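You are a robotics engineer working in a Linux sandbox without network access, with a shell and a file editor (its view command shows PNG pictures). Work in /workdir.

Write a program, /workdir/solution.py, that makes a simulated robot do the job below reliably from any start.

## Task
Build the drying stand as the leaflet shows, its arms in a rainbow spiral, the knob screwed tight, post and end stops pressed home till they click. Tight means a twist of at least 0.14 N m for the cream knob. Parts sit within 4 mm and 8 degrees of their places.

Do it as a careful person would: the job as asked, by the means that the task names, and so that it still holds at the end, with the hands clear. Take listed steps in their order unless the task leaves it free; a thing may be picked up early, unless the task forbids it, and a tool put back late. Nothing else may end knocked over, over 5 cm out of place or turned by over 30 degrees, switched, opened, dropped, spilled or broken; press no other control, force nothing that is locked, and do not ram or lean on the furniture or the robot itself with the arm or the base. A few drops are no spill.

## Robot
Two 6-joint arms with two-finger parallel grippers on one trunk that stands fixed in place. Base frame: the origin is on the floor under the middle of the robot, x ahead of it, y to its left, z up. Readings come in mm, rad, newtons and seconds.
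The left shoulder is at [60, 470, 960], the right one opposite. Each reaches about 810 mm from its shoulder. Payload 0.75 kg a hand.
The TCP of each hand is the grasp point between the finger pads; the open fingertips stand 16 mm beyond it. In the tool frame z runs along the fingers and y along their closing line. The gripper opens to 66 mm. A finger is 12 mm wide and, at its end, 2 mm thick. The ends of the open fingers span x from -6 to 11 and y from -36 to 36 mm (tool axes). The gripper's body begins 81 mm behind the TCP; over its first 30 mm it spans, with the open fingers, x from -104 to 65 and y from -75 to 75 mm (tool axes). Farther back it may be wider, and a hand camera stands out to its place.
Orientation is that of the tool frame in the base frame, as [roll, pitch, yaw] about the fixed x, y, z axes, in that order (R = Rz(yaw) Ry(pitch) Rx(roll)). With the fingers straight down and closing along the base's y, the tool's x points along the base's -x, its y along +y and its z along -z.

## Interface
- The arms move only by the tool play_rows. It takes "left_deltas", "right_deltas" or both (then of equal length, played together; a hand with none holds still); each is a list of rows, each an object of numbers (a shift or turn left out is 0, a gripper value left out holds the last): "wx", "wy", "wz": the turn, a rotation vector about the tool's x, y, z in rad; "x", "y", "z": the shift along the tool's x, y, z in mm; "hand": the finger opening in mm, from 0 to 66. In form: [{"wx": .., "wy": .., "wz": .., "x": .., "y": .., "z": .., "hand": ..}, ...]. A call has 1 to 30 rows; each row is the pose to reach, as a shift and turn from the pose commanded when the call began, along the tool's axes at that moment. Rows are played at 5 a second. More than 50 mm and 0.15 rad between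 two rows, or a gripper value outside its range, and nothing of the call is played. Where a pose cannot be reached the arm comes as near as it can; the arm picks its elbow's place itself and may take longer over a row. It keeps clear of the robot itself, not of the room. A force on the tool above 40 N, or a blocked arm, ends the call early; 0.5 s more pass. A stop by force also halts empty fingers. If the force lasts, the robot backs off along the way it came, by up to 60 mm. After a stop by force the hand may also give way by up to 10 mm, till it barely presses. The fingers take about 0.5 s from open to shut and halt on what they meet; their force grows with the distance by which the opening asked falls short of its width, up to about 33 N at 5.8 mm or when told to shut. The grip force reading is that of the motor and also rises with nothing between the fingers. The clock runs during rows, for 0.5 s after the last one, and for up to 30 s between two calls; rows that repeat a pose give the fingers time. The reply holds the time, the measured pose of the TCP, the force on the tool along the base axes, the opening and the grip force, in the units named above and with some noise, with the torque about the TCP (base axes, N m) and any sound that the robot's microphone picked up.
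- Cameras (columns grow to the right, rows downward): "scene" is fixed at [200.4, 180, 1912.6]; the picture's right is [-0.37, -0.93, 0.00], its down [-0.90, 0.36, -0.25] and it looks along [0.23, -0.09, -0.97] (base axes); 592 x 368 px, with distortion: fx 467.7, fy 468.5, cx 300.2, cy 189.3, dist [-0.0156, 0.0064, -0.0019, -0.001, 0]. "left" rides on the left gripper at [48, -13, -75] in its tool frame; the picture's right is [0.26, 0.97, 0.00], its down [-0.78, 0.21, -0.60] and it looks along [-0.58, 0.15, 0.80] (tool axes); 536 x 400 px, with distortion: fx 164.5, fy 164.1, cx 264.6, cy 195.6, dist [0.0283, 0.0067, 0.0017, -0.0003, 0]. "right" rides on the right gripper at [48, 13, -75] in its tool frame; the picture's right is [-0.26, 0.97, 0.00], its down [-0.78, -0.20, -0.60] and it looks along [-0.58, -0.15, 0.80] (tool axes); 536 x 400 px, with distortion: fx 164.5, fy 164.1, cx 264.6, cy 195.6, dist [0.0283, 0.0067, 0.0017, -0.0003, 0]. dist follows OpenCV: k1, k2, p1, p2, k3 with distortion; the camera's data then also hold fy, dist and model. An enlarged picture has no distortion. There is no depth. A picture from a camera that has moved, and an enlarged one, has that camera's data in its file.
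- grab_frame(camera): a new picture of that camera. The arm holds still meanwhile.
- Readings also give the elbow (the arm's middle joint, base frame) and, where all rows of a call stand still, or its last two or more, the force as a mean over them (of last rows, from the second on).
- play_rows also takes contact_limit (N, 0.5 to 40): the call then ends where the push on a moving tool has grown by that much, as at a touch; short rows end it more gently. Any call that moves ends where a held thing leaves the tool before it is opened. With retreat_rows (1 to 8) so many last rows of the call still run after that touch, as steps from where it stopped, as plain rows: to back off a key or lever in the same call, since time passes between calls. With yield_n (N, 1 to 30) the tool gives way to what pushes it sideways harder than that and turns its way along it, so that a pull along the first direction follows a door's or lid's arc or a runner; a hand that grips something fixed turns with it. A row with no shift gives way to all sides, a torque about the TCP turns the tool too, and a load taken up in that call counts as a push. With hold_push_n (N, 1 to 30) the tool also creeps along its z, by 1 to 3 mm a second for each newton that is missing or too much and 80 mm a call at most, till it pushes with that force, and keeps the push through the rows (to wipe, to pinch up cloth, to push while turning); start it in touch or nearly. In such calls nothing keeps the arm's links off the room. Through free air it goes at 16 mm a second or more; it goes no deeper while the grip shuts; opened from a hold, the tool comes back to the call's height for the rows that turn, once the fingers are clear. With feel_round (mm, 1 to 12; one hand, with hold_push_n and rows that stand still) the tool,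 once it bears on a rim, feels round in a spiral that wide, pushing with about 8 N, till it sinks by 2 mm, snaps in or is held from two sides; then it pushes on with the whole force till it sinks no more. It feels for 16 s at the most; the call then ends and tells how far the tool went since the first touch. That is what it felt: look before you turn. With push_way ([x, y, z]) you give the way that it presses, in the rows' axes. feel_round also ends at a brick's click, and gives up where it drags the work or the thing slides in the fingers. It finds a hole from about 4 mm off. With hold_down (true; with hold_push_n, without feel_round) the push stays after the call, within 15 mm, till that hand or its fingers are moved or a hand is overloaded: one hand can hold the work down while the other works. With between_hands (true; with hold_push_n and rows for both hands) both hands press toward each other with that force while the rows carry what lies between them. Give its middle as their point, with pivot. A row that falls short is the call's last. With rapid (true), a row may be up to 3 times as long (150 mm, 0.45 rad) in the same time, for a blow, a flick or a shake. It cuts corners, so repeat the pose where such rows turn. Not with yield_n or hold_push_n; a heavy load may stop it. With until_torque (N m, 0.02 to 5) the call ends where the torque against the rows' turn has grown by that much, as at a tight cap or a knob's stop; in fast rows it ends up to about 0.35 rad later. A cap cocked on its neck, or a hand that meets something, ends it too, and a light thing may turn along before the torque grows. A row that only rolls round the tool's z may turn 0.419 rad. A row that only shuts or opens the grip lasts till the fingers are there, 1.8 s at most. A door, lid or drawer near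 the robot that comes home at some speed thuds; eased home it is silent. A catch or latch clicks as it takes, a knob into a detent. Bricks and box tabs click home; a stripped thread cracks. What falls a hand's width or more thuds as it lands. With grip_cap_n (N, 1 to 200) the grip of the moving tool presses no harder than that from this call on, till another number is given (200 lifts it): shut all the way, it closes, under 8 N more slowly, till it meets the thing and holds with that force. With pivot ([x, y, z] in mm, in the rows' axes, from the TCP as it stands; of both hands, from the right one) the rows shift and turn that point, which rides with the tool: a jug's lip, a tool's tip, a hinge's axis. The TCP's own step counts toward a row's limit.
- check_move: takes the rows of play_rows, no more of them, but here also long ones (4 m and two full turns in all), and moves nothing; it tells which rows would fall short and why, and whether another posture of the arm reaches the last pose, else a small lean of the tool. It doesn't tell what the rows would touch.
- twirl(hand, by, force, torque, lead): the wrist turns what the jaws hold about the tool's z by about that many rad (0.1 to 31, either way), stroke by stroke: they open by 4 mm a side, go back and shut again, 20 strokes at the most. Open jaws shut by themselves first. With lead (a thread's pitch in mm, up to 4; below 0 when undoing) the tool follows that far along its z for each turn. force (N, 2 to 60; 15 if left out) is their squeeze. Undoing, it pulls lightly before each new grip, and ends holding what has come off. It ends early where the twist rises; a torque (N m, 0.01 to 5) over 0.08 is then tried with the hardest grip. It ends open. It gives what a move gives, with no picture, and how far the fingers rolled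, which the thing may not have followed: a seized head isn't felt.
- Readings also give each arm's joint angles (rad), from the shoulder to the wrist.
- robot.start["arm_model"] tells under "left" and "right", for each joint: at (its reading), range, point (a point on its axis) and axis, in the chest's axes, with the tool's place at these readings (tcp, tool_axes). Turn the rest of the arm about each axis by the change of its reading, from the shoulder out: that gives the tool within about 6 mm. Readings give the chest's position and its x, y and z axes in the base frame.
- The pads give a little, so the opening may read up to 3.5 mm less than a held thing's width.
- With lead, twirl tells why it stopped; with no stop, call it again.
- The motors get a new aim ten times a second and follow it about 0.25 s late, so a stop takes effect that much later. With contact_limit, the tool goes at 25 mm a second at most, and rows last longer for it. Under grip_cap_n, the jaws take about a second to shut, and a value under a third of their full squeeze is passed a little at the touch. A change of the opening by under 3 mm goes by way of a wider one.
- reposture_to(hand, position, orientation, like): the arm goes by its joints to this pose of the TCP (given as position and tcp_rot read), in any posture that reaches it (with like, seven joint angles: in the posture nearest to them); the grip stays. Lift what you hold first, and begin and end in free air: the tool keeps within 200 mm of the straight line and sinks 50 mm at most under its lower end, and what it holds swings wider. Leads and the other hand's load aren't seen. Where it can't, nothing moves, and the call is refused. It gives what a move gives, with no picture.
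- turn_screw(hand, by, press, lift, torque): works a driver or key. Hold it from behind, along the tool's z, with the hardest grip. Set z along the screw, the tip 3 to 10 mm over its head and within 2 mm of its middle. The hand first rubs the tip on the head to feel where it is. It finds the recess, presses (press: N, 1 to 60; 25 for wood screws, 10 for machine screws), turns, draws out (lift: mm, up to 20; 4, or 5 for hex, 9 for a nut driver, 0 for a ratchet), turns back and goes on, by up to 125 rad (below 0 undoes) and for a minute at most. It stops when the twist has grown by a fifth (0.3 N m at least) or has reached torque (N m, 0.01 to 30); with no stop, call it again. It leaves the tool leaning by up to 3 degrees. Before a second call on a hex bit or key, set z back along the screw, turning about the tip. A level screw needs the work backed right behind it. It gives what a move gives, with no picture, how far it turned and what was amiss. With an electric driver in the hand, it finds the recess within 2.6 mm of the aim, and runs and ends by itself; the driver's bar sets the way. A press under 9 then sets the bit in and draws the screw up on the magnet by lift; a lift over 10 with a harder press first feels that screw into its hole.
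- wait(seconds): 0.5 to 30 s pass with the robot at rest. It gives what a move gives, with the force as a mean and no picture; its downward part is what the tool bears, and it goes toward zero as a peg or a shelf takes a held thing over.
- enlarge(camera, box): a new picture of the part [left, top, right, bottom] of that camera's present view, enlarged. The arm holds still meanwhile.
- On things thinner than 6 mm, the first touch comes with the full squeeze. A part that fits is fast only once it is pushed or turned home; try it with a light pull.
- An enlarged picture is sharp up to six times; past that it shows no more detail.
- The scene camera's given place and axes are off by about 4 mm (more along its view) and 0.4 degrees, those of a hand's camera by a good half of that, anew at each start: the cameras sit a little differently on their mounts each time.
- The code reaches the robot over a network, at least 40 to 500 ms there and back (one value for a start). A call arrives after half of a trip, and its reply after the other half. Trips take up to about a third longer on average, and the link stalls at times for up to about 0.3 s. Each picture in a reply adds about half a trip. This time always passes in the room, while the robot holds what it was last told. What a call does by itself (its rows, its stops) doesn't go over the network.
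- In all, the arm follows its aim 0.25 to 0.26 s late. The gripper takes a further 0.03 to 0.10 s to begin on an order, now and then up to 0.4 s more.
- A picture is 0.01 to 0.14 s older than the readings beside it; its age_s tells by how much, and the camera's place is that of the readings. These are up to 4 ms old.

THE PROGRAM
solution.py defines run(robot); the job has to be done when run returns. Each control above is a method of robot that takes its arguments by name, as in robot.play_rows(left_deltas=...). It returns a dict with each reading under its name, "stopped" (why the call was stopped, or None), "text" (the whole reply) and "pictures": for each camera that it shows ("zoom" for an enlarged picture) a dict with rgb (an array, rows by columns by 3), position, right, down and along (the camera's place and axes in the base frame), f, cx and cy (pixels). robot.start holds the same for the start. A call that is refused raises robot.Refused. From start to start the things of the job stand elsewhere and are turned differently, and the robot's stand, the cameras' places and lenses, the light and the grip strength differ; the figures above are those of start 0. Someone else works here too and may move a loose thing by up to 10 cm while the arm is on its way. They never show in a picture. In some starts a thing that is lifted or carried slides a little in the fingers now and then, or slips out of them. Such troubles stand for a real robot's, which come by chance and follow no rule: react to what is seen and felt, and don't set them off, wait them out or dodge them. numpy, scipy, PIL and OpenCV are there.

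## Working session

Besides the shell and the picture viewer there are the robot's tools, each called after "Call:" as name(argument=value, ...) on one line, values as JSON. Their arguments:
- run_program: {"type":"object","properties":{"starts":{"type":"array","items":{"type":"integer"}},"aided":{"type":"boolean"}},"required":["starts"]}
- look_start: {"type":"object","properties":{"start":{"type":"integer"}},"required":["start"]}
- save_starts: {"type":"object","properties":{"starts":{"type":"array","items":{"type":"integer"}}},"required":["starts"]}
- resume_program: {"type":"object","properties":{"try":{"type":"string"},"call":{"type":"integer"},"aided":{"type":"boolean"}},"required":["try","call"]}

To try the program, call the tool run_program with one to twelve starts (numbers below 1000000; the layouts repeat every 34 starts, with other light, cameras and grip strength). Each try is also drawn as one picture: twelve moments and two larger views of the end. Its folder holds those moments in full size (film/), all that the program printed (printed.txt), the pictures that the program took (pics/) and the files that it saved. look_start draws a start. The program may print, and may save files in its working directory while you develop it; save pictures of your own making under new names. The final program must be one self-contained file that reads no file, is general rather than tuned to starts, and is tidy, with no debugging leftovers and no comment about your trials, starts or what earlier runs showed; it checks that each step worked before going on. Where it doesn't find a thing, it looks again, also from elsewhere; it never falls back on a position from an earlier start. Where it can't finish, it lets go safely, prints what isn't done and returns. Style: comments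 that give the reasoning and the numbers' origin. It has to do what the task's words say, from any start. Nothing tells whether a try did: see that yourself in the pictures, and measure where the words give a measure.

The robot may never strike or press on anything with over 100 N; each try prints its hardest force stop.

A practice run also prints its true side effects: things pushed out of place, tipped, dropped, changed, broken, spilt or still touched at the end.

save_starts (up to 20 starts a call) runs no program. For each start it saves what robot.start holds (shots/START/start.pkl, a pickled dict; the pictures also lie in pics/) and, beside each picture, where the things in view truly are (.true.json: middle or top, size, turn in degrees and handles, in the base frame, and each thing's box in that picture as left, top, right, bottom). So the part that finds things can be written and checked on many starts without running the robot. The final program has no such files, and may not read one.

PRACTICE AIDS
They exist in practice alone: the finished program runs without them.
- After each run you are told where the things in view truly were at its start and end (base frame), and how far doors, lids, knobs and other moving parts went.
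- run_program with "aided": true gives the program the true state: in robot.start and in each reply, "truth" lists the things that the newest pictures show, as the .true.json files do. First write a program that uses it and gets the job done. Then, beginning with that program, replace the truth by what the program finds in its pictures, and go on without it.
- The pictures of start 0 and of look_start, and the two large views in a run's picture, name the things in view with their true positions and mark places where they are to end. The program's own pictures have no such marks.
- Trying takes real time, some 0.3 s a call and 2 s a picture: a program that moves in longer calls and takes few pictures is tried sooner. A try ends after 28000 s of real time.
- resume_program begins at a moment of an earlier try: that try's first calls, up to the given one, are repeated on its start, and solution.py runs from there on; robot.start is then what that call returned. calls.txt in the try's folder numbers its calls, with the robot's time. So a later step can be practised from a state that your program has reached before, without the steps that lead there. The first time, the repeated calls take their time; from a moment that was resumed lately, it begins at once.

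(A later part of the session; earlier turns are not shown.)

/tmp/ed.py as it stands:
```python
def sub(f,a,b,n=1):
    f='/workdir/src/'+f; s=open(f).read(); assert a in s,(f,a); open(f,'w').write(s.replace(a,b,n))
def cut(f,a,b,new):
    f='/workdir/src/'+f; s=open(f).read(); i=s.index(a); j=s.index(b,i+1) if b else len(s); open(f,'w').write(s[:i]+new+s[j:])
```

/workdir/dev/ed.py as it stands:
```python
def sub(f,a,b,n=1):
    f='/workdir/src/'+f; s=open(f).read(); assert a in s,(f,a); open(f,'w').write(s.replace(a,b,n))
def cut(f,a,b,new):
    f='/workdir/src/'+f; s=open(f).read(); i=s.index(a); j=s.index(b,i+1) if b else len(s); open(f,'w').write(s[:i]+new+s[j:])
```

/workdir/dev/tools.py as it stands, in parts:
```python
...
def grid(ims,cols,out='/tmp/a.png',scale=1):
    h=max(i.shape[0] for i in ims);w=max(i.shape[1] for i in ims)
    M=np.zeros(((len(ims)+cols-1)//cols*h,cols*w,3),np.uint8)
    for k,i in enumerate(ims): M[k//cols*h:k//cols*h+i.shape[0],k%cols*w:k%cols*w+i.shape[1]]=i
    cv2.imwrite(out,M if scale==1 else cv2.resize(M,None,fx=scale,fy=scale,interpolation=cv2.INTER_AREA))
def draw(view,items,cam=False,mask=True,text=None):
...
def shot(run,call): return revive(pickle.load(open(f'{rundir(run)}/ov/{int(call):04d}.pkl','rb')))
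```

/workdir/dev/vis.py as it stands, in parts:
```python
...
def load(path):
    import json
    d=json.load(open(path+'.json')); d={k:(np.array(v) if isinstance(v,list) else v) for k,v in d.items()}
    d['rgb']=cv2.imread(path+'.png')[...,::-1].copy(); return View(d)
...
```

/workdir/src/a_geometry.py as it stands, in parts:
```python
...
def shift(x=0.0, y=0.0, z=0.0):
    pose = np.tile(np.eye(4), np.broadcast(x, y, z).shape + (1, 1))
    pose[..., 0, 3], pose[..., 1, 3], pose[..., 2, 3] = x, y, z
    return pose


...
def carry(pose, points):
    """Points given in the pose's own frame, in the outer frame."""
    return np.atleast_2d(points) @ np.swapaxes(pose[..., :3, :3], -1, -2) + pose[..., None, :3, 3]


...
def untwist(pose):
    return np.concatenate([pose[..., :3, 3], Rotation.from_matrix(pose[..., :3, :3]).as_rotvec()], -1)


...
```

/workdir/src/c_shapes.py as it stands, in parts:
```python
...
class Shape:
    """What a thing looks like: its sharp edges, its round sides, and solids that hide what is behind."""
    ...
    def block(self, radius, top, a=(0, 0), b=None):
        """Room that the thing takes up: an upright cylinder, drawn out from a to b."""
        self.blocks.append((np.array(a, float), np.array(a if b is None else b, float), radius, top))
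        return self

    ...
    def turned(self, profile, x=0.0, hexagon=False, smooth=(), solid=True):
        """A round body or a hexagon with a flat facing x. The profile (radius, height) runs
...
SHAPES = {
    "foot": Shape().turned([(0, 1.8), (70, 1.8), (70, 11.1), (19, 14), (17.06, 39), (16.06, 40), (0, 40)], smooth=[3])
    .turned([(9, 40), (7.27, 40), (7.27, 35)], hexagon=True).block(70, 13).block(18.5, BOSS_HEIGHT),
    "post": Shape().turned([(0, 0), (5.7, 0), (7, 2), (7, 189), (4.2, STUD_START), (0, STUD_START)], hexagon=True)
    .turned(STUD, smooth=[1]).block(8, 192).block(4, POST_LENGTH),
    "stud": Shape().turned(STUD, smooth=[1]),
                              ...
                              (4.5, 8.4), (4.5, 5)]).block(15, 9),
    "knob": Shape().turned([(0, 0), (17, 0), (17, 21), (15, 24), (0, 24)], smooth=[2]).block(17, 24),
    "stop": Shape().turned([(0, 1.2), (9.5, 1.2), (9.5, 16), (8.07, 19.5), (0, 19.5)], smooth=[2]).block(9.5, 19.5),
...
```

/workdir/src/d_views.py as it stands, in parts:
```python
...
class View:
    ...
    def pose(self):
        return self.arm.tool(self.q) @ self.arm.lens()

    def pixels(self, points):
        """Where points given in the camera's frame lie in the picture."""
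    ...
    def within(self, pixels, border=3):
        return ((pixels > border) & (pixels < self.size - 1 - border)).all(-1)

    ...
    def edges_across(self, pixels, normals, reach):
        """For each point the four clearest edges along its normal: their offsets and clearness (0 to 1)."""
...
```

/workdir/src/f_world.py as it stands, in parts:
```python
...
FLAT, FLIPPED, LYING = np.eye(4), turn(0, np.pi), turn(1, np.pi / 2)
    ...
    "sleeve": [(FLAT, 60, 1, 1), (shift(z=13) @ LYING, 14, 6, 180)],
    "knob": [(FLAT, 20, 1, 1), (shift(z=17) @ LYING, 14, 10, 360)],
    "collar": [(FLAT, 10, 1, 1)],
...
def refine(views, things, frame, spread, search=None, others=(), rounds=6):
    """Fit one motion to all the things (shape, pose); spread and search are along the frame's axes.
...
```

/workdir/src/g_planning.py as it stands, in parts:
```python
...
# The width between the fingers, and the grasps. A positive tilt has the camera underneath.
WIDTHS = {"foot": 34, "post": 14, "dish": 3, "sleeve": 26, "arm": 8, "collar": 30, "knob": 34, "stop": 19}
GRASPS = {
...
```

```bash
cd /workdir/src; cat i_job.py; cat ../dev/harness.py devlog.py ../dev/tools.py
```

```text
from h_hand import *

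# ----------------------------------------------------------------- the job
# Poses of the right hand from which its half of the table is seen from many sides:
# x, y, z in mm, and bearing, tilt and roll in degrees.
LOOKOUTS = [(380, -560, 940, 0, 15, 0), (520, -520, 900, 70, 15, -40), (560, -300, 910, 20, 20, -120),
            (420, -300, 880, -40, 20, -30), (400, -200, 1030, 30, 10, 0), (300, -240, 950, 70, 15, 70),
            (460, -130, 900, -10, 25, 70), (520, -80, 880, 50, 35, 0), (320, -40, 900, 100, 15, 20)]
SITE_DISTANCE = 410  # from the right shoulder: there the hand can come down on all six pegs
# The leaflet's order, and each part's height over the foot's underside.
OVERHANG = 200  # from the post: the stand's arms, and room for the hand beside them
SOCKET_DEPTH = 24.5
# How far off a part may be and still be led in by the chamfers (mm).
CAPTURE = {"post": 1.5, "dish": 4, "sleeve": 4, "arm": 4, "collar": 1.5, "knob": 1.5, "stop": 1.3}
HOVER = 25  # mm over its entry from which a part is aimed
ARM_PLACES = [shift(z=103 + HUB_HEIGHT * k) @ turn(2, 60 * DEG * k) for k in range(6)]
PLACES = {"foot": FLAT, "post": shift(z=BOSS_HEIGHT - SOCKET_DEPTH), "dish": shift(z=BOSS_HEIGHT), "sleeve": shift(z=43),
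          **dict(zip(HUES, ARM_PLACES)), "collar": shift(z=211), "knob": shift(z=220),
          **{stop: arm @ shift(ARM_LENGTH, 0, PAD_HEIGHT) for stop, arm in zip(STOPS, ARM_PLACES)}}
# Where the next part first meets one that others are put on.
SPIKES = {"foot": shift(z=BOSS_HEIGHT), "post": shift(z=POST_LENGTH), "arm": shift(ARM_LENGTH, 0, PEG_TOP)}
SPIKE_SHAPES = {"foot": SHAPES["socket"], "post": SHAPES["stud"], "arm": SHAPES["peg"]}
ALIKE = {"foot": SIXTHS, "post": SIXTHS, "arm": [FLAT]}  # turns that make no difference; others are round


class Job:
    def __init__(self, robot):
        self.robot, self.world = robot, World()
        self.parts, self.site, self.kept_free = self.world.parts, None, []
        self.right, self.left = self.hands = [Hand(robot, side, self.world) for side in ("right", "left")]

    def survey(self):
        """Both hands sweep the table, the left in reverse order so that they don't meet."""
        shots = []
        for stations in zip(LOOKOUTS, LOOKOUTS[::-1]):
            goals = [hand.rest(hand.solve(hand.own(shift(*s[:3]) @ pointing(*np.multiply(s[3:], DEG)))))
                     for hand, s in zip(self.hands, stations)]
            if not shots:
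                for hand, goal in zip(self.hands, goals):
                    hand.reposture(goal)
            count = max(len(between(hand.aim, goal, 0.8)) for hand, goal in zip(self.hands, goals))
            reply = self.robot.play_rows(**{
                hand.side + "_deltas": hand.rows([*np.linspace(hand.aim, goal, count + 1)[1:], goal, goal], 0)
                for hand, goal in zip(self.hands, goals)})
            for hand, goal in zip(self.hands, goals):
                hand.played(reply, goal)
                # The half of the picture that the fingers leave free is also taken enlarged.
                pictures = [hand.snap(box) for box in (None, [28, 0, 284, 191], [252, 0, 508, 191])]
                shots.append((hand, pictures, inv(hand.as_read) @ camera_pose(pictures[0])))
        for hand in self.hands:
            # The tool's angles are read in steps of 0.1 degrees; a mean gives the camera's mount more finely.
            mounts = np.array([mount for owner, _, mount in shots if owner is hand])
            note("mount", untwist(inv(hand.mount) @ mounts).mean(0) * [1, 1, 1, 1e3, 1e3, 1e3], untwist(inv(hand.mount) @ mounts).std(0) * [1, 1, 1, 1e3, 1e3, 1e3])  # dev
            hand.mount = hand.mount @ twist(untwist(inv(hand.mount) @ mounts).mean(0))
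        views = [View(picture, hand) for hand, pictures, _ in shots for picture in pictures]
        note.save("survey", views)  # dev
        self.world.take_stock(self.hands, views)

    def lane(self):
        """The corners of a way for the foot to the bare table right of the mat, and the parts in that way."""
        foot, mat = self.parts["foot"], self.world.mat

        def on_mat(xs, ys):
            return carry(mat, np.reshape([(x, y, 0) for x in xs for y in ys], (-1, 3)))

        sites = on_mat(range(-100, 200, 20), range(-620, -540, 25)) if self.site is None else self.site[None, :3, 3]
        reach = np.linalg.norm(sites[:, :2] - SHOULDER["right"][:2], axis=1)
        sites, reach = sites[abs(reach - SITE_DISTANCE) < 55], reach[abs(reach - SITE_DISTANCE) < 55]
        here = carry(inv(mat), foot.pose[:3, 3])[0]
        firsts = np.r_[foot.pose[None, :3, 3], on_mat(range(-100, 101, 10), np.arange(-160, here[1], 40))]
        seconds = on_mat(range(-100, 101, 10), [-400]) if here[1] > -380 else foot.pose[None, :3, 3]
        things = [p for p in self.parts.values() if p is not foot and p.state == "loose"]

        def leg(a, b):
            """For each pair of ends: the length, and each thing's distance from the foot's rim."""
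            a, b = a[:, None, None], b[None, :, None]
            points = (a + np.linspace(0, 1, 25)[:, None] * (b - a)) * [1, 1, 0] + [0, 0, MAT_TOP + 3]
            gaps = [p.shape.distance(carry(inv(p.pose), points)).min(-1) - 70 for p in things]
            return np.linalg.norm(b - a, axis=-1)[..., 0], np.stack(gaps, -1)

        (one, gap1), (two, gap2), (three, gap3) = leg(foot.pose[None, :3, 3], firsts), leg(firsts, seconds), leg(seconds, sites)
        gaps = np.minimum(np.minimum(gap1[0, :, None], gap2)[:, :, None], gap3)
        crowding = sum(np.maximum(1 - p.shape.distance(carry(inv(p.pose), sites)) / OVERHANG, 0) for p in things)
        fixed = np.array([p.kind in ("cradle", "post") for p in things])
        trouble = np.where(gaps < np.where(fixed, 8, 12), np.where(fixed, 50, 1), np.maximum(25 - gaps, 0) / 40)
        costs = (trouble.sum(-1) + ((one[0, :, None] + two)[:, :, None] + three) / 500
                 + ((reach - SITE_DISTANCE) / 60) ** 2 / 2 + 2 * crowding)
        i, j, k = np.unravel_index(costs.argmin(), costs.shape)
        self.site = shift(*sites[k, :2], TABLE_TOP)
        return (np.array([foot.pose[:3, 3], firsts[i], seconds[j], sites[k]]),
                [p for p, gap, stays in zip(things, gaps[i, j, k], fixed) if gap < 12 and not stays])

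    def base_of(self, part):
        """The part that this one is put on."""
        if part.kind == "stop":
            return self.parts[list(HUES)[STOPS.index(part.name)]]
        return self.parts["foot" if part.kind == "post" else "post"]

    def seats(self, part):
        """The poses that the part may have in the stand, and the height from which it is aimed."""
        base = self.base_of(part)
        foot = base.pose @ inv(PLACES[base.name]) if base.state == "fitted" else self.site
        entry = (foot @ PLACES[base.name] @ SPIKES[base.kind])[2, 3]
        seat = foot @ PLACES[part.name]
        return seat @ np.array(ALIKE.get(part.kind, AROUND)), entry - seat[2, 3] + HOVER

    def free_spots(self, part):
        """Poses on the mat or right of it in which the part would lie as usual, with room for the fingers."""
        x, y = np.meshgrid(np.arange(-170, 300, 20), np.arange(-690, 200, 20))
        turns = AROUND[::2] if part.kind in ("arm", "post") else [FLAT]
        places = carry(self.world.mat, np.c_[x.ravel(), y.ravel(), 0 * x.ravel()])
        places = places[np.linalg.norm(places[:, :2] - SHOULDER["right"][:2], axis=1) < 720]
        spots = shift(*places[:, :2].T, self.world.floor(*places[:, :2].T))
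        spots = (spots[:, None] @ turns @ RESTS[part.kind][0][0]).reshape(-1, 4, 4)
        points = carry(spots, part.shape.edges[::len(part.shape.edges) // 40, :3])
        things = [*self.world.others(part), (SHAPES["behind"], self.world.mat), *self.kept_free]
        gap = np.min([shape.distance(carry(inv(pose), points)) for shape, pose in things], axis=(0, 2))
        inside, (x, y, _) = self.world.inside_mat(points[..., 0], points[..., 1]), carry(inv(self.world.mat), points).T
        on_table = (inside.max(1) < -8) & (y.max(0) < -430) & (y.min(0) > -715) & (x.min(0) > -165)
        keep = (gap > 14) & ((inside.min(1) > 3) | on_table)
        from_site = np.linalg.norm(points[keep, :, :2] - self.site[:2, 3], axis=2).mean(1)
        return spots[keep], np.maximum(1 - (gap[keep] - 14) / 25, 0) / 2 + np.maximum(1 - from_site / OVERHANG, 0) * 3

    def relay(self, part, goals, rise):
        """A hand and a spot to which it can bring the part, such that the right hand can go on from there."""
        spots, costs = self.free_spots(part)
        costs = costs + self.right.ease(part, spots, goals, rise)
        best = None
        for hand in self.hands:
            reach = np.linalg.norm(spots[:, :2, 3] - SHOULDER[hand.side][:2], axis=1)
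            first = np.argsort(costs + (np.maximum(reach - 520, 0) / 80) ** 2)[:40]
            turns = [FLAT] if part.kind in ("arm", "post") else AROUND[::2]
            tried, weights = (spots[first, None] @ turns).reshape(-1, 4, 4), np.repeat(costs[first], len(turns))
            for _ in range(5):
                plan = hand.plan(part, tried, LIFT, cost=weights, seating=False)
                if not plan or best and plan[0] > best[1][0]:
                    break
                if self.right.plan(part, goals, rise, start=plan[2]):
                    best = hand, plan, tried, weights
                    break
                weights[np.linalg.norm(tried[:, :3, 3] - plan[2][:3, 3], axis=1) < 10] = np.inf
        return best

    def fetch(self, part):
        """Get the part into the right hand, held so that it can be brought to its seat."""
        goals, rise = self.seats(part)
        if self.right.load is part and self.right.plan(part, goals, rise):
            return
        for _ in range(3):
            self.ready(part)
            plan = self.right.plan(part, goals, rise)
            relay = None if plan and plan[0] < 4 else self.relay(part, goals, rise)
            note("fetch", part.name, plan and plan[0], relay and (relay[0].side, round(relay[1][0], 1)))  # dev
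            if plan and (not relay or plan[0] < relay[1][0] + 2):
                self.call(self.right)
                return self.right.take(part, plan[1])
            if not relay:
                break
            self.shift_part(part, *relay)
        raise Trouble(f"the {part.name} is out of reach")

    def shift_part(self, part, hand, plan, spots, costs):
        self.call(hand)
        hand.take(part, plan[1])
        hand.put(spots, costs)

    def set_aside(self, part):
        relay = self.relay(part, *self.seats(part))
        if not relay:
            raise Trouble(f"no place is free for the {part.name}")
        self.shift_part(part, *relay)

    def clear_site(self):
        """Move the parts away that the growing stand would bar the hand from."""
        stand = []
        for part in map(self.parts.get, list(PLACES)[1:]):
            goals, rise = self.seats(part)
            if part.state == "loose" and np.linalg.norm(part.middle[:2] - self.site[:2, 3]) < OVERHANG + 60:
                plan = self.right.plan(part, goals, rise, more=stand)
                if not plan or plan[0] > 3:
                    self.set_aside(part)
            stand += [(part.shape, goals[0])] * (part.kind == "arm" or part.kind == "post")

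    def call(self, hand):
        """Let this hand have the table to itself."""
        for other in self.hands:
            if other is not hand and np.abs(other.q - other.solve(other.own(PARKED))).max() > 0.1:
                other.park()

    def slide_foot(self, corners):
        """One leg of the foot's way, as long as one grip allows; by the right hand if it can."""
        foot = self.parts["foot"]
        way = next((c - corners[0] for c in corners[1:] if np.hypot(*(c - corners[0])[:2]) > 25), corners[-1] - corners[0])
        length = np.hypot(*way[:2]) + 1e-6
        for limit, hand, share in itertools.product((2.5, 6), self.hands, (1, 0.7, 0.45, 0.25)):
            place = corners[0] + way * min(1, 300 / length) * share
            place[2] = self.world.floor(*place[:2])
            turns = np.arange(-60, 61, 15) * DEG
            goals = shift(*place) @ turn(2, heading(foot.pose) + turns)
            plan = hand.plan(foot, goals, 0, cost=(turns / (70 * DEG)) ** 2)
            if plan and plan[0] < limit:
                note("slide", hand.side, plan[0], corners[0], place)  # dev
                self.call(hand)
                hand.grab(foot, plan[1])
                hand.drag(plan[2])
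                hand.let_go("loose")
                foot.pose = shift(*foot.pose[:2, 3], self.world.floor(*foot.pose[:2, 3])) @ turn(2, heading(foot.pose))
                hand.look_at(foot, [], 4)
                return hand.read_socket(foot)
        raise Trouble("the foot is out of reach")

    def place_foot(self):
        """The foot is too heavy to carry and stands too far off to build on it, so it is slid."""
        foot = self.parts["foot"]
        for _ in range(20):
            self.ready(*(p for p in self.parts.values() if p.pose is not None or p is foot))
            corners, in_lane = self.lane()
            note("lane", corners[:, :2], [p.name for p in in_lane])  # dev
            lane = Shape().block(95, 50, corners[-1, :2])
            for a, b in itertools.pairwise(corners[:, :2]):
                lane.block(80, 50, a, b)
            self.kept_free = [(lane, shift(z=TABLE_TOP))]
            off = inv(self.site) @ foot.pose
            if in_lane:
                self.set_aside(in_lane[0])
            elif np.hypot(*off[:2, 3]) > 25:
                self.slide_foot(corners)
            else:
                self.site, foot.state = foot.pose, "fitted"
                self.kept_free = [(Shape().block(OVERHANG, 50), foot.pose)]
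                return self.clear_site()

        raise Trouble("the foot doesn't get to its place")

    def ready(self, *parts):
        """Empty both hands, and find these parts if they are lost."""
        for hand in self.hands:
            if hand.load:
                hand.put(*self.spots_for(hand, hand.load))
        for part in parts:
            if part.state == "lost":
                self.look_for(part)

    def spots_for(self, hand, part):
        spots, costs = self.free_spots(part)
        first = np.argsort(costs + np.linalg.norm(spots[:, :2, 3] - hand.tool()[:2, 3], axis=1) / 200)[:150]
        turns = [FLAT] if part.kind in ("arm", "post") else AROUND[::2]
        return (spots[first, None] @ turns).reshape(-1, 4, 4), np.repeat(costs[first], len(turns))

    def look_for(self, part):
        """Look for a part round where it was last seen, and then all over the table."""
        if part.pose is not None:
            place = np.r_[part.middle[:2], MAT_TOP]
            hand = self.left if place[1] > 60 else self.right
            self.call(hand)
            views, kinds = [], [part.kind]
            if part.kind == "post":  # it may have gone along with its cradle
                self.parts["cradle"].state, kinds = "lost", ["cradle", "post"]
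            for distance in (220, 330):
                views += hand.look_round(place, distance)
                note.save("search", views)  # dev
                self.world.search(views, kinds, [place[:2] - distance, place[:2] + distance])
                if part.state != "lost":
                    return
        raise Trouble(f"the {part.name} is nowhere to be seen")

    def persist(self, step, *arguments):
        for tries in range(6):
            try:
                return step(*arguments)
            except (Trouble, self.robot.Refused) as why:
                note("TROUBLE", why)  # dev
                last = why
        raise Trouble(last)

    def aim(self, part):
        """Bring the held part over its seat, looking at both. Returns the seat and the entry's height.

        The readings are off by 2 mm up here, differently in each posture. So the spike is measured
        anew, in two pictures from the posture in which the part will be put on."""
        hand, base = self.right, self.base_of(part)
        goals, rise = self.seats(part)
        plan = hand.plan(part, goals, rise)
        if not plan:
            raise Trouble(f"the {part.name} can't be brought to its seat as it is held")
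        seat, entry, spike = plan[2], rise - HOVER, base.pose @ SPIKES[base.kind]
        others, views, motion = self.world.others(base, around=spike[:3, 3]), [], np.eye(4)
        for q in self.lookouts(seat @ shift(z=entry) @ inv(hand.grip), spike):
            hand.travel(q)
            hand.check_hold()
            views.append(hand.picture(ball((motion @ spike)[:3, 3], 14 if views else 24)))
            views[-1].screens.append((part.shape, hand.grip))
            if len(views) == 1:
                motion, share, last = refine(views, [(base.shape, base.pose)], spike, [4, 4, 1, 0.003, 0.003, 0.03],
                                             [3, 3, 0.5, 0, 0, 0.01], others)
            else:
                motion, share, last = refine(views, [(SPIKE_SHAPES[base.kind], motion @ base.pose)], spike,
                                             [3, 3, 3, 1e-4, 1e-4, 0.02 if part.kind == "post" else 1e-4],
                                             [1, 1, 1, 0, 0, 0], others, 8) , 0, 0
                motion, share, last = motion[0] @ first, *motion[1:]
            first = motion
            note("  base", share, last, (motion @ spike - spike)[:3, 3], untwist(motion)[3:] / DEG)  # dev
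            note.picture(views[-1], [(base.shape, motion @ base.pose)], "base")  # dev
        return shift(*(motion @ spike - spike)[:3, 3]) @ seat, entry

    def lookouts(self, tool, spike):
        """Readings for two pictures of the spike, a little above this tool pose; the nearer comes last."""
        hand, chosen = self.right, []
        offsets = np.array([(aside * np.cos(a), aside * np.sin(a), up) for up in range(12, 70, 7) for aside in (0, 12, 25, 40, 55, 80)
                            for a in np.arange(0, 360, 30 if aside else 360) * DEG])
        costs = 1.5 * np.hypot(*offsets[:, :2].T) + offsets[:, 2]
        rim = carry(spike @ AROUND[::3], [7, 0, 0])[:, 0]
        for _ in range(2):
            for offset in offsets[np.argsort(costs)]:
                pose = shift(*offset) @ tool
                q = hand.solve(pose)
                if (np.isfinite(q).all() and hand.sees(pose, rim)
                        and hand.room(q, hand.opening, self.world.others(), hand.outline())[0] > 3):
                    break
            else:
                raise Trouble("the seat can't be seen")
            note("  lookout", offset)  # dev
            chosen.insert(0, q)
            # The other picture is to be taken some 40 mm across the line of sight from this one.
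            sight = (pose @ hand.lens() - spike)[:3, 3]
            across = np.linalg.norm(np.cross(offsets - offset, sight), axis=1) / np.linalg.norm(sight)
            costs = costs + 6 * np.maximum(40 - across, 0)
        return chosen

    def miss(self, seat):
        """How far the held part's origin is from the seat's."""
        return (self.right.tool() @ self.right.grip - seat)[:3, 3]

    def enter(self, part, seat, entry):
        """Thread the part in: down in small steps as long as it is in line, else back into line."""
        hand, mouth = self.right, self.right.grip[:3, 3]
        slack = CAPTURE[part.kind] / 2
        if np.hypot(*self.miss(seat)[:2]) > 4:
            hand.glide(seat @ shift(z=entry + 14) @ inv(hand.grip))
        hand.glide(seat @ shift(z=entry + 3.5) @ inv(hand.grip), 5)
        for _ in range(25):
            miss = self.miss(seat @ shift(z=entry))
            note("   enter", miss, hand.overreach(mouth), hand.force)  # dev
            if miss[2] < -3.5:
                return
            if hand.overreach(mouth)[2] < -4:
                break
            down = 2.5 if np.hypot(*miss[:2]) < slack or miss[2] < -1.5 else np.clip(miss[2] - 2, 0, 2)
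            hand.nudge(-np.r_[np.clip(miss[:2], -3, 3), down], mouth)
        raise Trouble(f"the {part.name} doesn't go in")

    def lower(self, part, seat):
        """Slide the part down to its seat, going along with what guides it."""
        hand, mouth = self.right, self.right.grip[:3, 3]
        for way in (12, 14, 30, 40, 40, 40, 40):
            miss = self.miss(seat)
            goal = max(miss[2] - way, -3)
            hand.glide(shift(*miss[:2] / 2, goal) @ seat @ inv(hand.grip), 5, free=False, contact_limit=18)
            note("   lower", self.miss(seat), hand.overreach(mouth), hand.force)  # dev
            if goal == -3 or self.miss(seat)[2] > goal + 8:
                break
        if self.miss(seat)[2] > 3.5:
            raise Trouble(f"the {part.name} sticks on its way down")

    def press(self, part, seat):
        hand, mouth = self.right, self.right.grip[:3, 3]
        for _ in range(8):
            note("   press", self.miss(seat), hand.overreach(mouth), hand.force, hand.clicks)  # dev
            if hand.clicks:
                return
            hand.nudge([0, 0, -3], mouth)

    def mount(self, part):
        hand = self.right
        self.fetch(part)
        note.checkpoint(self, part.name + " held")  # dev
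        seat, entry = self.aim(part)
        hand.clicks = 0
        self.enter(part, seat, entry)
        self.lower(part, seat)
        if part.kind in ("post", "stop"):
            self.press(part, seat)
        hand.play([hand.rest(hand.q)])
        hand.let_go("fitted")
        part.pose = seat
        hand.look_at(part, [])
        note("  seated", untwist(inv(seat) @ part.pose) / [1, 1, 1, DEG, DEG, DEG])  # dev
import os,sys,pickle,glob,time,traceback,re
os.environ.setdefault('OMP_NUM_THREADS','1')
import devlog
from devlog import note
from i_job import *
from tools import draw
class Spy:
    def __init__(s,r): s.r=r; s.start=r.start; s.Refused=r.Refused; s.last=r.start; s.truth=None; s.full=False
    def __getattr__(s,n):
        f=getattr(s.r,n)
        def g(**k):
            devlog.CALLS[0]+=1
            try: rep=f(**k)
            except s.r.Refused as e: note('REFUSED',n,e); raise
            if 'clock' in rep: s.last=rep
            if rep.get('truth'): s.truth=rep['truth']
            t=rep.get('text','')
            extra=[l for l in t.split('\n') if re.search('sound|heard|click|thud|crack|microphone',l,re.I)]
            if s.full: note('TEXT',t)
            elif rep.get('stopped') or extra: note('REPLY',n,rep.get('stopped'),extra)
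            return rep
        return g
def attach(job,r):
    job.robot=r
    for h in job.hands: h.robot=r
def checkpoint(job,label):
    r=job.robot; rep=r.wait(seconds=.5); attach(job,None)
    key=np.r_[rep['clock'],rep['right_position'],rep['left_position']]
    name=f"/workdir/dev/ck/{os.path.basename(os.getcwd())}_{devlog.CALLS[0]}"
    np.save(name+'.npy',key); pickle.dump((job,devlog.CALLS[0]),open(name+'.pkl','wb')); attach(job,r)
    note('CHECKPOINT',label,'clock',rep['clock'],'real',round(time.time()-T0[0]))
T0=[0]
def picture(view,items,label):
    os.makedirs('ov',exist_ok=True)
    cv2.imwrite(f'ov/{devlog.CALLS[0]:04d}.jpg',draw(view,items,mask=False,text=f'{devlog.CALLS[0]} {label}'),[cv2.IMWRITE_JPEG_QUALITY,92])
    pickle.dump((view.arm.side,view.arm.errors,view.arm.mount,{k:v for k,v in view.__dict__.items() if k in('size','focal','centre','distortion','q')},view.arm.opening,cv2.imencode('.png',view.rgb)[1],[([k for k,v in SHAPES.items() if v is s][0],p) for s,p in items]),open(f'ov/{devlog.CALLS[0]:04d}.pkl','wb'))
def save(label,views):
    pickle.dump([(v.arm.side,v.arm.errors,v.arm.mount,{k:x for k,x in v.__dict__.items() if k in('size','focal','centre','distortion','q')},v.arm.opening,cv2.imencode('.png',v.rgb)[1],[]) for v in views],open(f'{label}_{devlog.CALLS[0]}.pkl','wb'))
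def run(robot):
    T0[0]=time.time(); devlog.OUT[0]=open('log.txt','w'); devlog.CALLS[0]=0
    note.picture,note.save,note.checkpoint=picture,save,checkpoint
    r=Spy(robot)
    try:
        if robot.start['clock']>0:
            s=robot.start; key=np.r_[s['clock'],s['right_position'],s['left_position']]
            f=min(glob.glob('/workdir/dev/ck/*.npy'),key=lambda f:np.abs(np.load(f)-key).sum())
            job,devlog.CALLS[0]=pickle.load(open(f[:-3]+'pkl','rb')); attach(job,r); note('RESUMED',f,np.abs(np.load(f)-key).sum())
        else: job=Job(r)
        import script; script.script(job)
    except BaseException as e:
        note(traceback.format_exc()); print('EXC',repr(e)[:200])
    note('END real',round(time.time()-T0[0]),'clock',r.last['clock'])
import numpy as np,time,sys
OUT=[sys.stdout]; CALLS=[0]
def fmt(a):
    if isinstance(a,(float,np.floating)): return f'{a:.2f}'
    if isinstance(a,np.ndarray): return '['+' '.join(f'{v:.1f}' for v in a.ravel())+']'
    return str(a)
def note(*a):
    print(f'{CALLS[0]:4d}',*map(fmt,a),file=OUT[0],flush=True)
note.picture=lambda *a:None
note.save=lambda *a:None
note.checkpoint=lambda *a:None
import sys,pickle,json,glob,time
sys.path.insert(0,'/workdir/src')
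from d_views import *
np.set_printoptions(precision=2,suppress=True,linewidth=190)
def grid(ims,cols,out='/tmp/a.png',scale=1):
    h=max(i.shape[0] for i in ims);w=max(i.shape[1] for i in ims)
    M=np.zeros(((len(ims)+cols-1)//cols*h,cols*w,3),np.uint8)
    for k,i in enumerate(ims): M[k//cols*h:k//cols*h+i.shape[0],k%cols*w:k%cols*w+i.shape[1]]=i
    cv2.imwrite(out,M if scale==1 else cv2.resize(M,None,fx=scale,fy=scale,interpolation=cv2.INTER_AREA))
def draw(view,items,cam=False,mask=True,text=None):
    im=view.rgb[...,::-1].copy(); C=np.eye(4) if cam else inv(view.pose())
    shapes=[s for s,_ in items]; poses=[C@p for _,p in items]
    for i,(s,p) in enumerate(zip(shapes,poses)):
        P,_=view.sighted(s,p,in_the_way(shapes,poses,i),gap=5)
        for u in view.pixels(carry(p,P)) if len(P) else []: cv2.circle(im,tuple(np.round(u*8).astype(int)),5,(255,0,255),-1,cv2.LINE_AA,3)
    if mask: cv2.drawContours(im,cv2.findContours(view.open_area,cv2.RETR_LIST,cv2.CHAIN_APPROX_SIMPLE)[0],-1,(0,120,0),1)
    if text: cv2.putText(im,text,(5,390),0,.5,(0,255,255),1,cv2.LINE_AA)
    return im
def load_survey(s,run='011'):
    st,log=pickle.load(open(f'/workdir/runs/{run}_start{s}/survey.pkl','rb'))
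    R=type('R',(),{'start':st}); arms={k:Arm(R,k) for k in ('right','left')}; views=[]
    for side,q,op,ps in log:
        a=arms[side]; a.q,a.opening=q,op
        for p in ps: p['rgb']=cv2.imdecode(p['rgb'],1); views.append(View(p,a))
    return arms,views,st['truth']
STARTS=(0,1,2,3,5,8,11,14,17,19)
def revive(rec):
    side,errors,mount,d,op,png,items=rec
    a=Arm.__new__(Arm); a.side,a.errors,a.mount,a.opening,a.q=side,errors,mount,op,d['q']
    v=View.__new__(View); v.__dict__.update(d); v.arm=a; v.rgb=cv2.imdecode(png,1); v.blurs={}; v.fingers=fingers_shape(op); v.screens=[(v.fingers,np.eye(4))]
    return v,[(SHAPES[k],p) for k,p in items]
def rundir(n): return sorted(glob.glob(f'/workdir/runs/{n}*'))[0]
def shot(run,call): return revive(pickle.load(open(f'{rundir(run)}/ov/{int(call):04d}.pkl','rb')))
```

```bash
cd /workdir/dev; export PYTHONPATH=$PYTHONPATH:/workdir/src; ls ../runs/027_start0/ov; ./lg 027 560 600 'cat' | tail -30; python3 - <<'E'
from tools import *
ims=[]
for c in (572,574):
    v,it=shot('027',c); ims.append(v.rgb[...,::-1].copy()); ims.append(draw(v,it,mask=False)); print(v.pose(), it[0][1], v.focal)
grid(ims,2)
E
python3 - <<'E'
import json,glob
for s in (0,1,2):
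    t=json.load(open(glob.glob(f'/workdir/shots/{s}/pics/*scene.true.json')[0]))
    t=t if isinstance(t,list) else t.get('things',t)
    for x in t:
        if any(k in str(x.get('name')) for k in ('knob','stop','collar')): print(x)
E
```

```text
0544.jpg
0544.pkl
0545.jpg
0545.pkl
0547.jpg
0547.pkl
0548.jpg
0548.pkl
0570.jpg
0570.pkl
0572.jpg
0572.pkl
0574.jpg
0574.pkl
 564    enter [-0.3 -0.1 -5.2] [0.0 0.4 -0.0] [-4.0 0.6 -1.4]
 565    move right 3 [-2.6 1.6 6.0 5.6 -6.7 -2.6] bias [2.6 0.1 -2.5 -2.2 -4.0 4.1] [-0.8 0.4 3.6]
 565    lower [0.6 0.1 3.6] [-0.7 -0.4 -2.2] [-0.8 0.4 3.6]
 566    move right 2 [-2.3 4.2 3.8 3.9 -2.3 -7.1] bias [2.6 0.1 -2.5 -2.2 -4.0 4.1] [-0.2 -0.2 4.8]
 566    lower [1.2 0.5 -0.1] [-0.9 -0.4 -2.9] [-0.2 -0.2 4.8]
 569    move right 6 [-0.0 6.3 -3.3 2.0 4.8 -6.5] bias [2.6 0.1 -2.5 -2.2 -4.0 4.1] [0.2 0.2 -2.7]
 570   look_at collar 0.82 0.82 [0.1 -0.0 0.9] [-1.4 4.7 0.1]
 570   seated [-0.1 -0.3 0.9 -3.9 3.0 0.1]
 570 fetch knob None ('right', np.float64(0.5))
 571    move right 13 [-4.2 -4.6 10.0 3.1 -0.3 3.9] bias [2.6 2.6 -2.5 -2.2 -2.1 4.1] [-4.0 -0.8 0.9]
 572   look_at knob 0.67 0.67 [6.7 -0.1 -8.7] [-0.4 -3.9 0.1]
 573    move right 5 [0.4 1.5 -4.3 2.4 -9.3 -2.9] bias [0.9 0.8 1.5 -1.0 -2.2 5.6] [-2.6 -1.5 1.7]
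 574   look_at knob 0.52 0.43 [-0.5 -0.1 2.0] [0.6 -1.4 -9.8]
 574 Traceback (most recent call last):
  File "/workdir/dev/harness.py", line 49, in run
    import script; script.script(job)
  File "/workdir/dev/script.py", line 11, in script
    job.fetch(part); note.checkpoint(job,'knob held')
  File "/workdir/src/i_job.py", line 159, in fetch
    self.shift_part(part, *relay)
  File "/workdir/src/i_job.py", line 164, in shift_part
    hand.take(part, plan[1])
  File "/workdir/src/h_hand.py", line 143, in take
    self.grab(part, grasp)
  File "/workdir/src/h_hand.py", line 129, in grab
    self.look_at(part, views, 1.5)
  File "/workdir/src/h_hand.py", line 120, in look_at
    raise Trouble(f"the {part.name} is not where it was")
a_geometry.Trouble: the knob is not where it was
 574 END real 45 clock 871.00
[[   0.1     0.62    0.78  557.87]
 [   0.99   -0.11   -0.03 -333.81]
 [   0.07    0.78   -0.62  879.06]
 [   0.      0.      0.      1.  ]] [[   0.99    0.12   -0.07  650.5 ]
 [  -0.12    0.99    0.01 -337.79]
 [   0.07    0.      1.    727.3 ]
 [   0.      0.      0.      1.  ]] [977.4 977.4]
[[   0.1     0.57    0.81  564.26]
 [   0.99   -0.11   -0.05 -334.98]
 [   0.06    0.81   -0.58  828.52]
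 [   0.      0.      0.      1.  ]] [[   0.95    0.28   -0.09  650.32]
 [  -0.28    0.96    0.01 -337.89]
 [   0.09    0.02    1.    729.28]
 [   0.      0.      0.      1.  ]] [971.7 971.7]
{'name': 'steel collar', 'centre': [581.0, -85.0, 740.0], 'size': [30.0, 30.0, 9.0], 'yaw': -52.0, 'tilt': 0, 'foot_top_z': [736.0, 745.0], 'box': [335, 130, 346, 142]}
{'name': 'white end stop', 'centre': [585.0, -160.0, 746.0], 'size': [19.0, 19.0, 20.0], 'yaw': -90.0, 'tilt': 0, 'foot_top_z': [736.0, 756.0], 'box': [362, 120, 370, 129]}
{'name': 'white end stop', 'centre': [585.0, -210.0, 746.0], 'size': [19.0, 19.0, 20.0], 'yaw': -90.0, 'tilt': 0, 'foot_top_z': [736.0, 756.0], 'box': [379, 114, 386, 123]}
{'name': 'white end stop', 'centre': [585.0, -260.0, 746.0], 'size': [19.0, 19.0, 20.0], 'yaw': -90.0, 'tilt': 0, 'foot_top_z': [736.0, 756.0], 'box': [395, 108, 404, 117]}
{'name': 'white end stop', 'centre': [645.0, -160.0, 746.0], 'size': [19.0, 19.0, 20.0], 'yaw': -90.0, 'tilt': 0, 'foot_top_z': [736.0, 756.0], 'box': [354, 101, 361, 109]}
{'name': 'white end stop', 'centre': [645.0, -210.0, 746.0], 'size': [19.0, 19.0, 20.0], 'yaw': -90.0, 'tilt': 0, 'foot_top_z': [736.0, 756.0], 'box': [370, 95, 377, 104]}
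{'name': 'steel collar', 'centre': [536.0, -417.0, 734.0], 'size': [30.0, 30.0, 9.0], 'yaw': 162.0, 'tilt': 0, 'foot_top_z': [730.0, 739.0], 'box': [402, 316, 420, 333]}
{'name': 'white end stop', 'centre': [585.0, -160.0, 746.0], 'size': [19.0, 19.0, 20.0], 'yaw': -90.0, 'tilt': 0, 'foot_top_z': [736.0, 756.0], 'box': [340, 225, 349, 237]}
{'name': 'white end stop', 'centre': [585.0, -210.0, 746.0], 'size': [19.0, 19.0, 20.0], 'yaw': -90.0, 'tilt': 0, 'foot_top_z': [736.0, 756.0], 'box': [354, 238, 364, 250]}
{'name': 'white end stop', 'centre': [585.0, -260.0, 746.0], 'size': [19.0, 19.0, 20.0], 'yaw': -90.0, 'tilt': 0, 'foot_top_z': [736.0, 756.0], 'box': [370, 252, 380, 264]}
{'name': 'white end stop', 'centre': [645.0, -160.0, 746.0], 'size': [19.0, 19.0, 20.0], 'yaw': -90.0, 'tilt': 0, 'foot_top_z': [736.0, 756.0], 'box': [362, 216, 371, 227]}
{'name': 'white end stop', 'centre': [645.0, -210.0, 746.0], 'size': [19.0, 19.0, 20.0], 'yaw': -90.0, 'tilt': 0, 'foot_top_z': [736.0, 756.0], 'box': [376, 228, 386, 239]}
{'name': 'steel collar', 'centre': [353.0, -310.0, 740.0], 'size': [30.0, 30.0, 9.0], 'yaw': -152.0, 'tilt': 0, 'foot_top_z': [736.0, 745.0], 'box': [315, 314, 337, 334]}
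{'name': 'white end stop', 'centre': [485.0, -110.0, 746.0], 'size': [19.0, 19.0, 20.0], 'yaw': -90.0, 'tilt': 0, 'foot_top_z': [736.0, 756.0], 'box': [372, 235, 383, 249]}
{'name': 'white end stop', 'centre': [485.0, -160.0, 746.0], 'size': [19.0, 19.0, 20.0], 'yaw': -90.0, 'tilt': 0, 'foot_top_z': [736.0, 756.0], 'box': [381, 249, 392, 265]}
{'name': 'white end stop', 'centre': [485.0, -210.0, 746.0], 'size': [19.0, 19.0, 20.0], 'yaw': -90.0, 'tilt': 0, 'foot_top_z': [736.0, 756.0], 'box': [390, 266, 403, 281]}
{'name': 'white end stop', 'centre': [545.0, -110.0, 746.0], 'size': [19.0, 19.0, 20.0], 'yaw': -90.0, 'tilt': 0, 'foot_top_z': [736.0, 756.0], 'box': [404, 234, 416, 247]}
{'name': 'white end stop', 'centre': [545.0, -160.0, 746.0], 'size': [19.0, 19.0, 20.0], 'yaw': -90.0, 'tilt': 0, 'foot_top_z': [736.0, 756.0], 'box': [414, 247, 426, 262]}
```

View /tmp/a.png

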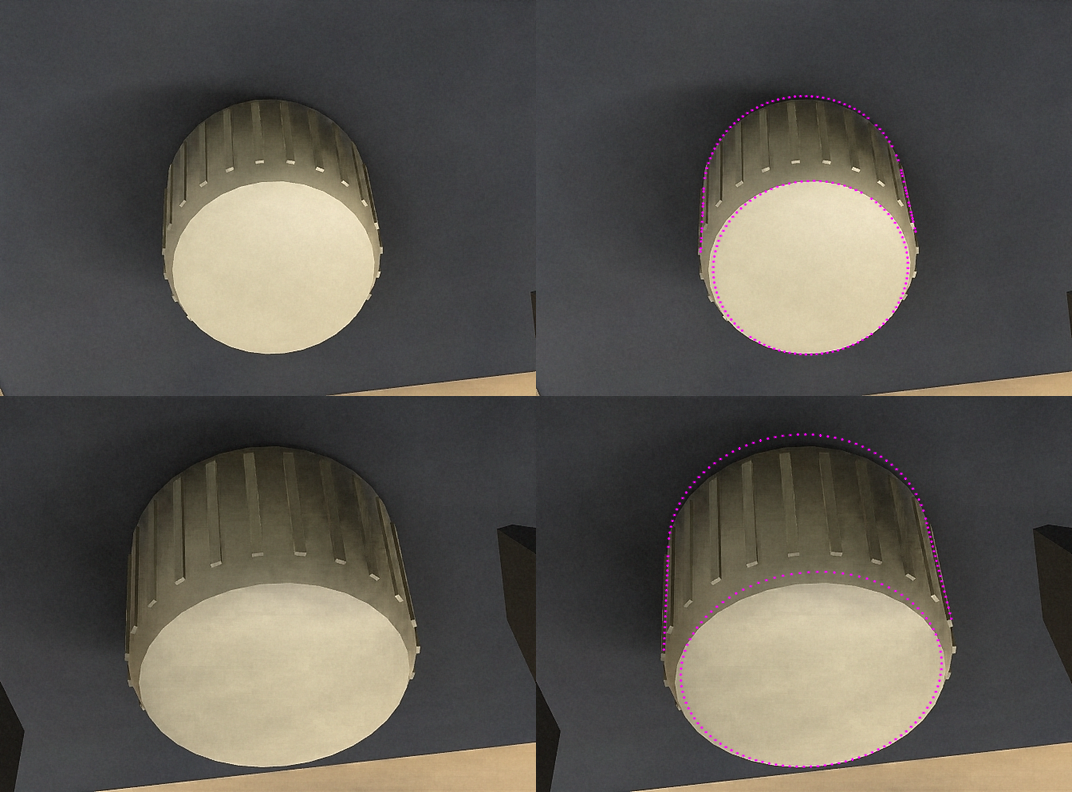

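```bash
cd /workdir/dev; export PYTHONPATH=$PYTHONPATH:/workdir/src; cat > circ.py <<'E'
from tools import *
from scipy.optimize import least_squares
def ring_offsets(v,centre,R,reach,arc=None,pose=np.eye(4)):
    a=np.linspace(0,2*np.pi,120,endpoint=False)
    P=carry(pose,centre+R*np.c_[np.cos(a),np.sin(a),0*a]); C=inv(v.pose())
    if arc is not None:
        eye=carry(inv(pose),v.pose()[:3,3])[0]-centre; d=np.cos(a-np.arctan2(eye[1],eye[0])); k=(d>arc) if arc>=0 else (d<arc)
    else: k=np.ones(len(a),bool)
    u=v.pixels(carry(C,P)); t=np.roll(u,-1,0)-np.roll(u,1,0); n=t[:,::-1]*[-1,1]; n/=np.linalg.norm(n,axis=1)[:,None]
    k&=v.within(u)
    o,c=v.edges_across(u[k],n[k],np.full(k.sum(),float(reach)))
    return u[k]+o[:,:1]*n[k],c[:,0]
def on_plane(v,u,z,pose=np.eye(4)):
    T=inv(pose)@v.pose(); d=np.c_[(u-v.centre)/v.focal,np.ones(len(u))]@T[:3,:3].T
    return T[:3,3]+d*((z-T[2,3])/d[:,2:])
E
python3 - <<'E'
from circ import *
V=[shot('027',c) for c in (572,574)]
# top circle: triangulate
pts=[]
for (v,it),reach in zip(V,(8,16)):
    p=it[0][1]; u,c=ring_offsets(v,np.array([0,0,24.]),15.3,reach,pose=p); pts.append((v,u[c>.5]))
def res(x): return np.concatenate([np.linalg.norm(on_plane(v,u,x[2])[:,:2]-x[:2],axis=1)-x[3] for v,u in pts])
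r=least_squares(res,[645,-338,758,14],loss='cauchy',f_scale=.1); print('top',r.x,np.median(abs(r.fun)))
top=r.x
for v,it in V:
    u,c=ring_offsets(v,np.r_[top[:2],736],15.5,14,arc=.55)
    for z in (top[2]-24,top[2]-22,top[2]-20):
        P=on_plane(v,u[c>.2],z); d=np.linalg.norm(P[:,:2]-top[:2],axis=1); print(z,np.round(d[::4],2))
E
```

```text
top [ 644.85 -337.66  757.03   14.87] 0.02935846429537392
733.0341704436918 [15.22 14.88 14.56 14.91 14.2  14.18 14.23 14.47 14.74 15.11]
735.0341704436918 [15.65 15.51 15.36 15.83 15.19 15.17 15.16 15.29 15.39 15.55]
737.0341704436918 [16.13 16.19 16.19 16.75 16.18 16.16 16.1  16.13 16.08 16.06]
733.0341704436918 [14.96 14.42 14.48 13.64 13.55 13.5  13.63 13.94 14.35 14.86]
735.0341704436918 [15.48 15.26 15.58 14.93 14.94 14.9  14.94 15.08 15.24 15.44]
737.0341704436918 [16.14 16.19 16.73 16.24 16.33 16.3  16.27 16.27 16.23 16.16]
```

```bash
cd /workdir/dev; export PYTHONPATH=$PYTHONPATH:/workdir/src; cat > /tmp/e.py <<'E'
from ed import *
sub('/workdir/src/c_shapes.py','''Shape().turned([(0, 0), (17, 0), (17, 21), (15, 24), (0, 24)], smooth=[2]).block(17, 24)''','''Shape().turned([(0, 1.8), (16.15, 1.8), (16.15, 20), (14.9, 22), (0, 22)], smooth=[2]).block(16.7, 22)''')
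sub('/workdir/src/g_planning.py','"knob": 34','"knob": 33')
sub('/workdir/src/f_world.py','(shift(z=17) @ LYING, 14, 10, 360)','(shift(z=16.5) @ LYING, 14, 10, 360)')
E
cp ed.py /tmp/; python3 /tmp/e.py; python3 - <<'E'
from tools import *
from f_world import *
V=[shot('027',c)[0] for c in (572,574)]
p=shift(644,-337.7,736); s=SHAPES['knob']
m,a,b=refine(V,[(s,p)],shift(644,-337.7,747),[4,4,2,.02,.02,.06],[3,3,1.5,.01,.01,0]); print(untwist(m@p),a,b)
grid([draw(v,[(s,m@p)],mask=False) for v in V],2)
E
ls ck | grep 02[67] | grep pkl
```

```text
[ 649.87 -337.76  729.8    -0.     -0.09    0.06] 0.5211519908870005 0.4283311930665916
026_start0_228.pkl
026_start0_280.pkl
026_start0_309.pkl
026_start0_359.pkl
026_start0_387.pkl
026_start0_435.pkl
026_start0_462.pkl
026_start0_512.pkl
026_start0_541.pkl
027_start0_542.pklTraceback (most recent call last):
  File "/tmp/e.py", line 2, in <module>
    sub('/workdir/src/c_shapes.py','''Shape().turned([(0, 0), (17, 0), (17, 21), (15, 24), (0, 24)], smooth=[2]).block(17, 24)''','''Shape().turned([(0, 1.8), (16.15, 1.8), (16.15, 20), (14.9, 22), (0, 22)], smooth=[2]).block(16.7, 22)''')
    ~~~^^^^^^^^^^^^^^^^^^^^^^^^^^^^^^^^^^^^^^^^^^^^^^^^^^^^^^^^^^^^^^^^^^^^^^^^^^^^^^^^^^^^^^^^^^^^^^^^^^^^^^^^^^^^^^^^^^^^^^^^^^^^^^^^^^^^^^^^^^^^^^^^^^^^^^^^^^^^^^^^^^^^^^^^^^^^^^^^^^^^^^^^^^^^^^^^^^^^^^^^^^^^^^^^^^^^^^^^^^^^^^^^^^^^^^^^
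  File "/tmp/ed.py", line 2, in sub
    f='/workdir/src/'+f; s=open(f).read(); assert a in s,(f,a); open(f,'w').write(s.replace(a,b,n))
                           ~~~~^^^
FileNotFoundError: [Errno 2] No such file or directory: '/workdir/src//workdir/src/c_shapes.py'
```

Call:
resume_program(try="026_start0", call=541)

```text
start 0: the program ran to its end; ended at 865 s after 27 calls; force stops 0; side effects: none; picture: runs/028_start0/film.png
truly, at the start (base frame, mm): cream stand foot middle [545.0, 40.0, 756.0], turned -90.0 degrees; white drip dish middle [549.0, 419.0, 745.0], turned 91.0 degrees; white sleeve middle [566.0, 222.0, 766.0], turned -96.0 degrees; red stand arm middle [445.0, -230.0, 747.0], turned -90.0 degrees; orange stand arm middle [371.0, 400.0, 747.0], turned 90.0 degrees; yellow stand arm middle [510.0, -230.0, 747.0], turned -90.0 degrees; green stand arm middle [458.0, 178.0, 747.0], turned -179.0 degrees; blue stand arm middle [374.0, -164.0, 747.0], turned -86.0 degrees; purple stand arm middle [445.0, 310.0, 747.0], turned 90.0 degrees; steel collar middle [581.0, -85.0, 740.0], turned -52.0 degrees; steel post middle [380.0, 33.0, 755.0], turned 176.0 degrees; white end stop middle [585.0, -160.0, 746.0], turned -90.0 degrees; white end stop middle [585.0, -210.0, 746.0], turned -90.0 degrees; white end stop middle [585.0, -260.0, 746.0], turned -90.0 degrees; white end stop middle [645.0, -160.0, 746.0], turned -90.0 degrees; white end stop middle [645.0, -210.0, 746.0], turned -90.0 degrees
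truly, at the end (base frame, mm): cream stand foot middle [469.0, -508.0, 750.0], turned -80.0 degrees; white drip dish middle [470.0, -508.0, 779.0], turned 15.0 degrees; white sleeve middle [470.0, -507.0, 803.0], turned 70.0 degrees; red stand arm middle [460.0, -454.0, 844.0], turned 100.0 degrees; orange stand arm middle [418.0, -489.0, 861.0], turned 160.0 degrees; green stand arm middle [479.0, -562.0, 897.0], turned -80.0 degrees; blue stand arm middle [521.0, -527.0, 914.0], turned -20.0 degrees; purple stand arm middle [512.0, -473.0, 931.0], turned 40.0 degrees; steel collar middle [470.0, -508.0, 947.0], turned -108.0 degrees; white end stop middle [585.0, -160.0, 746.0], turned -90.0 degrees; white end stop middle [585.0, -210.0, 746.0], turned -90.0 degrees; white end stop middle [585.0, -260.0, 746.0], turned -90.0 degrees; white end stop middle [645.0, -160.0, 746.0], turned -90.0 degrees; white end stop middle [645.0, -210.0, 746.0], turned -90.0 degrees; white end stop middle [603.0, -297.0, 746.0], turned 123.0 degrees; cream knob middle [645.0, -335.0, 747.0], turned -90.0 degrees
EXC Trouble('the knob is not where it was')
```

```bash
cd /workdir/dev; export PYTHONPATH=$PYTHONPATH:/workdir/src; sed -i "s#/workdir/src/##" /tmp/e.py; python3 /tmp/e.py; python3 - <<'E'
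from tools import *
from f_world import *
V=[shot('027',c)[0] for c in (572,574)]
p=shift(644,-337.7,736); s=SHAPES['knob']
m,a,b=refine(V,[(s,p)],shift(644,-337.7,747),[4,4,2,.02,.02,.06],[3,3,1.5,.01,.01,0]); print(untwist(m@p),a,b)
grid([draw(v,[(s,m@p)],mask=False) for v in V],2)
E
cat ed.py
```

```text
[ 644.96 -337.58  734.92    0.     -0.     -0.01] 0.8551833097060456 0.8333022898275917
def sub(f,a,b,n=1):
    f='/workdir/src/'+f; s=open(f).read(); assert a in s,(f,a); open(f,'w').write(s.replace(a,b,n))
def cut(f,a,b,new):
    f='/workdir/src/'+f; s=open(f).read(); i=s.index(a); j=s.index(b,i+1) if b else len(s); open(f,'w').write(s[:i]+new+s[j:])
```

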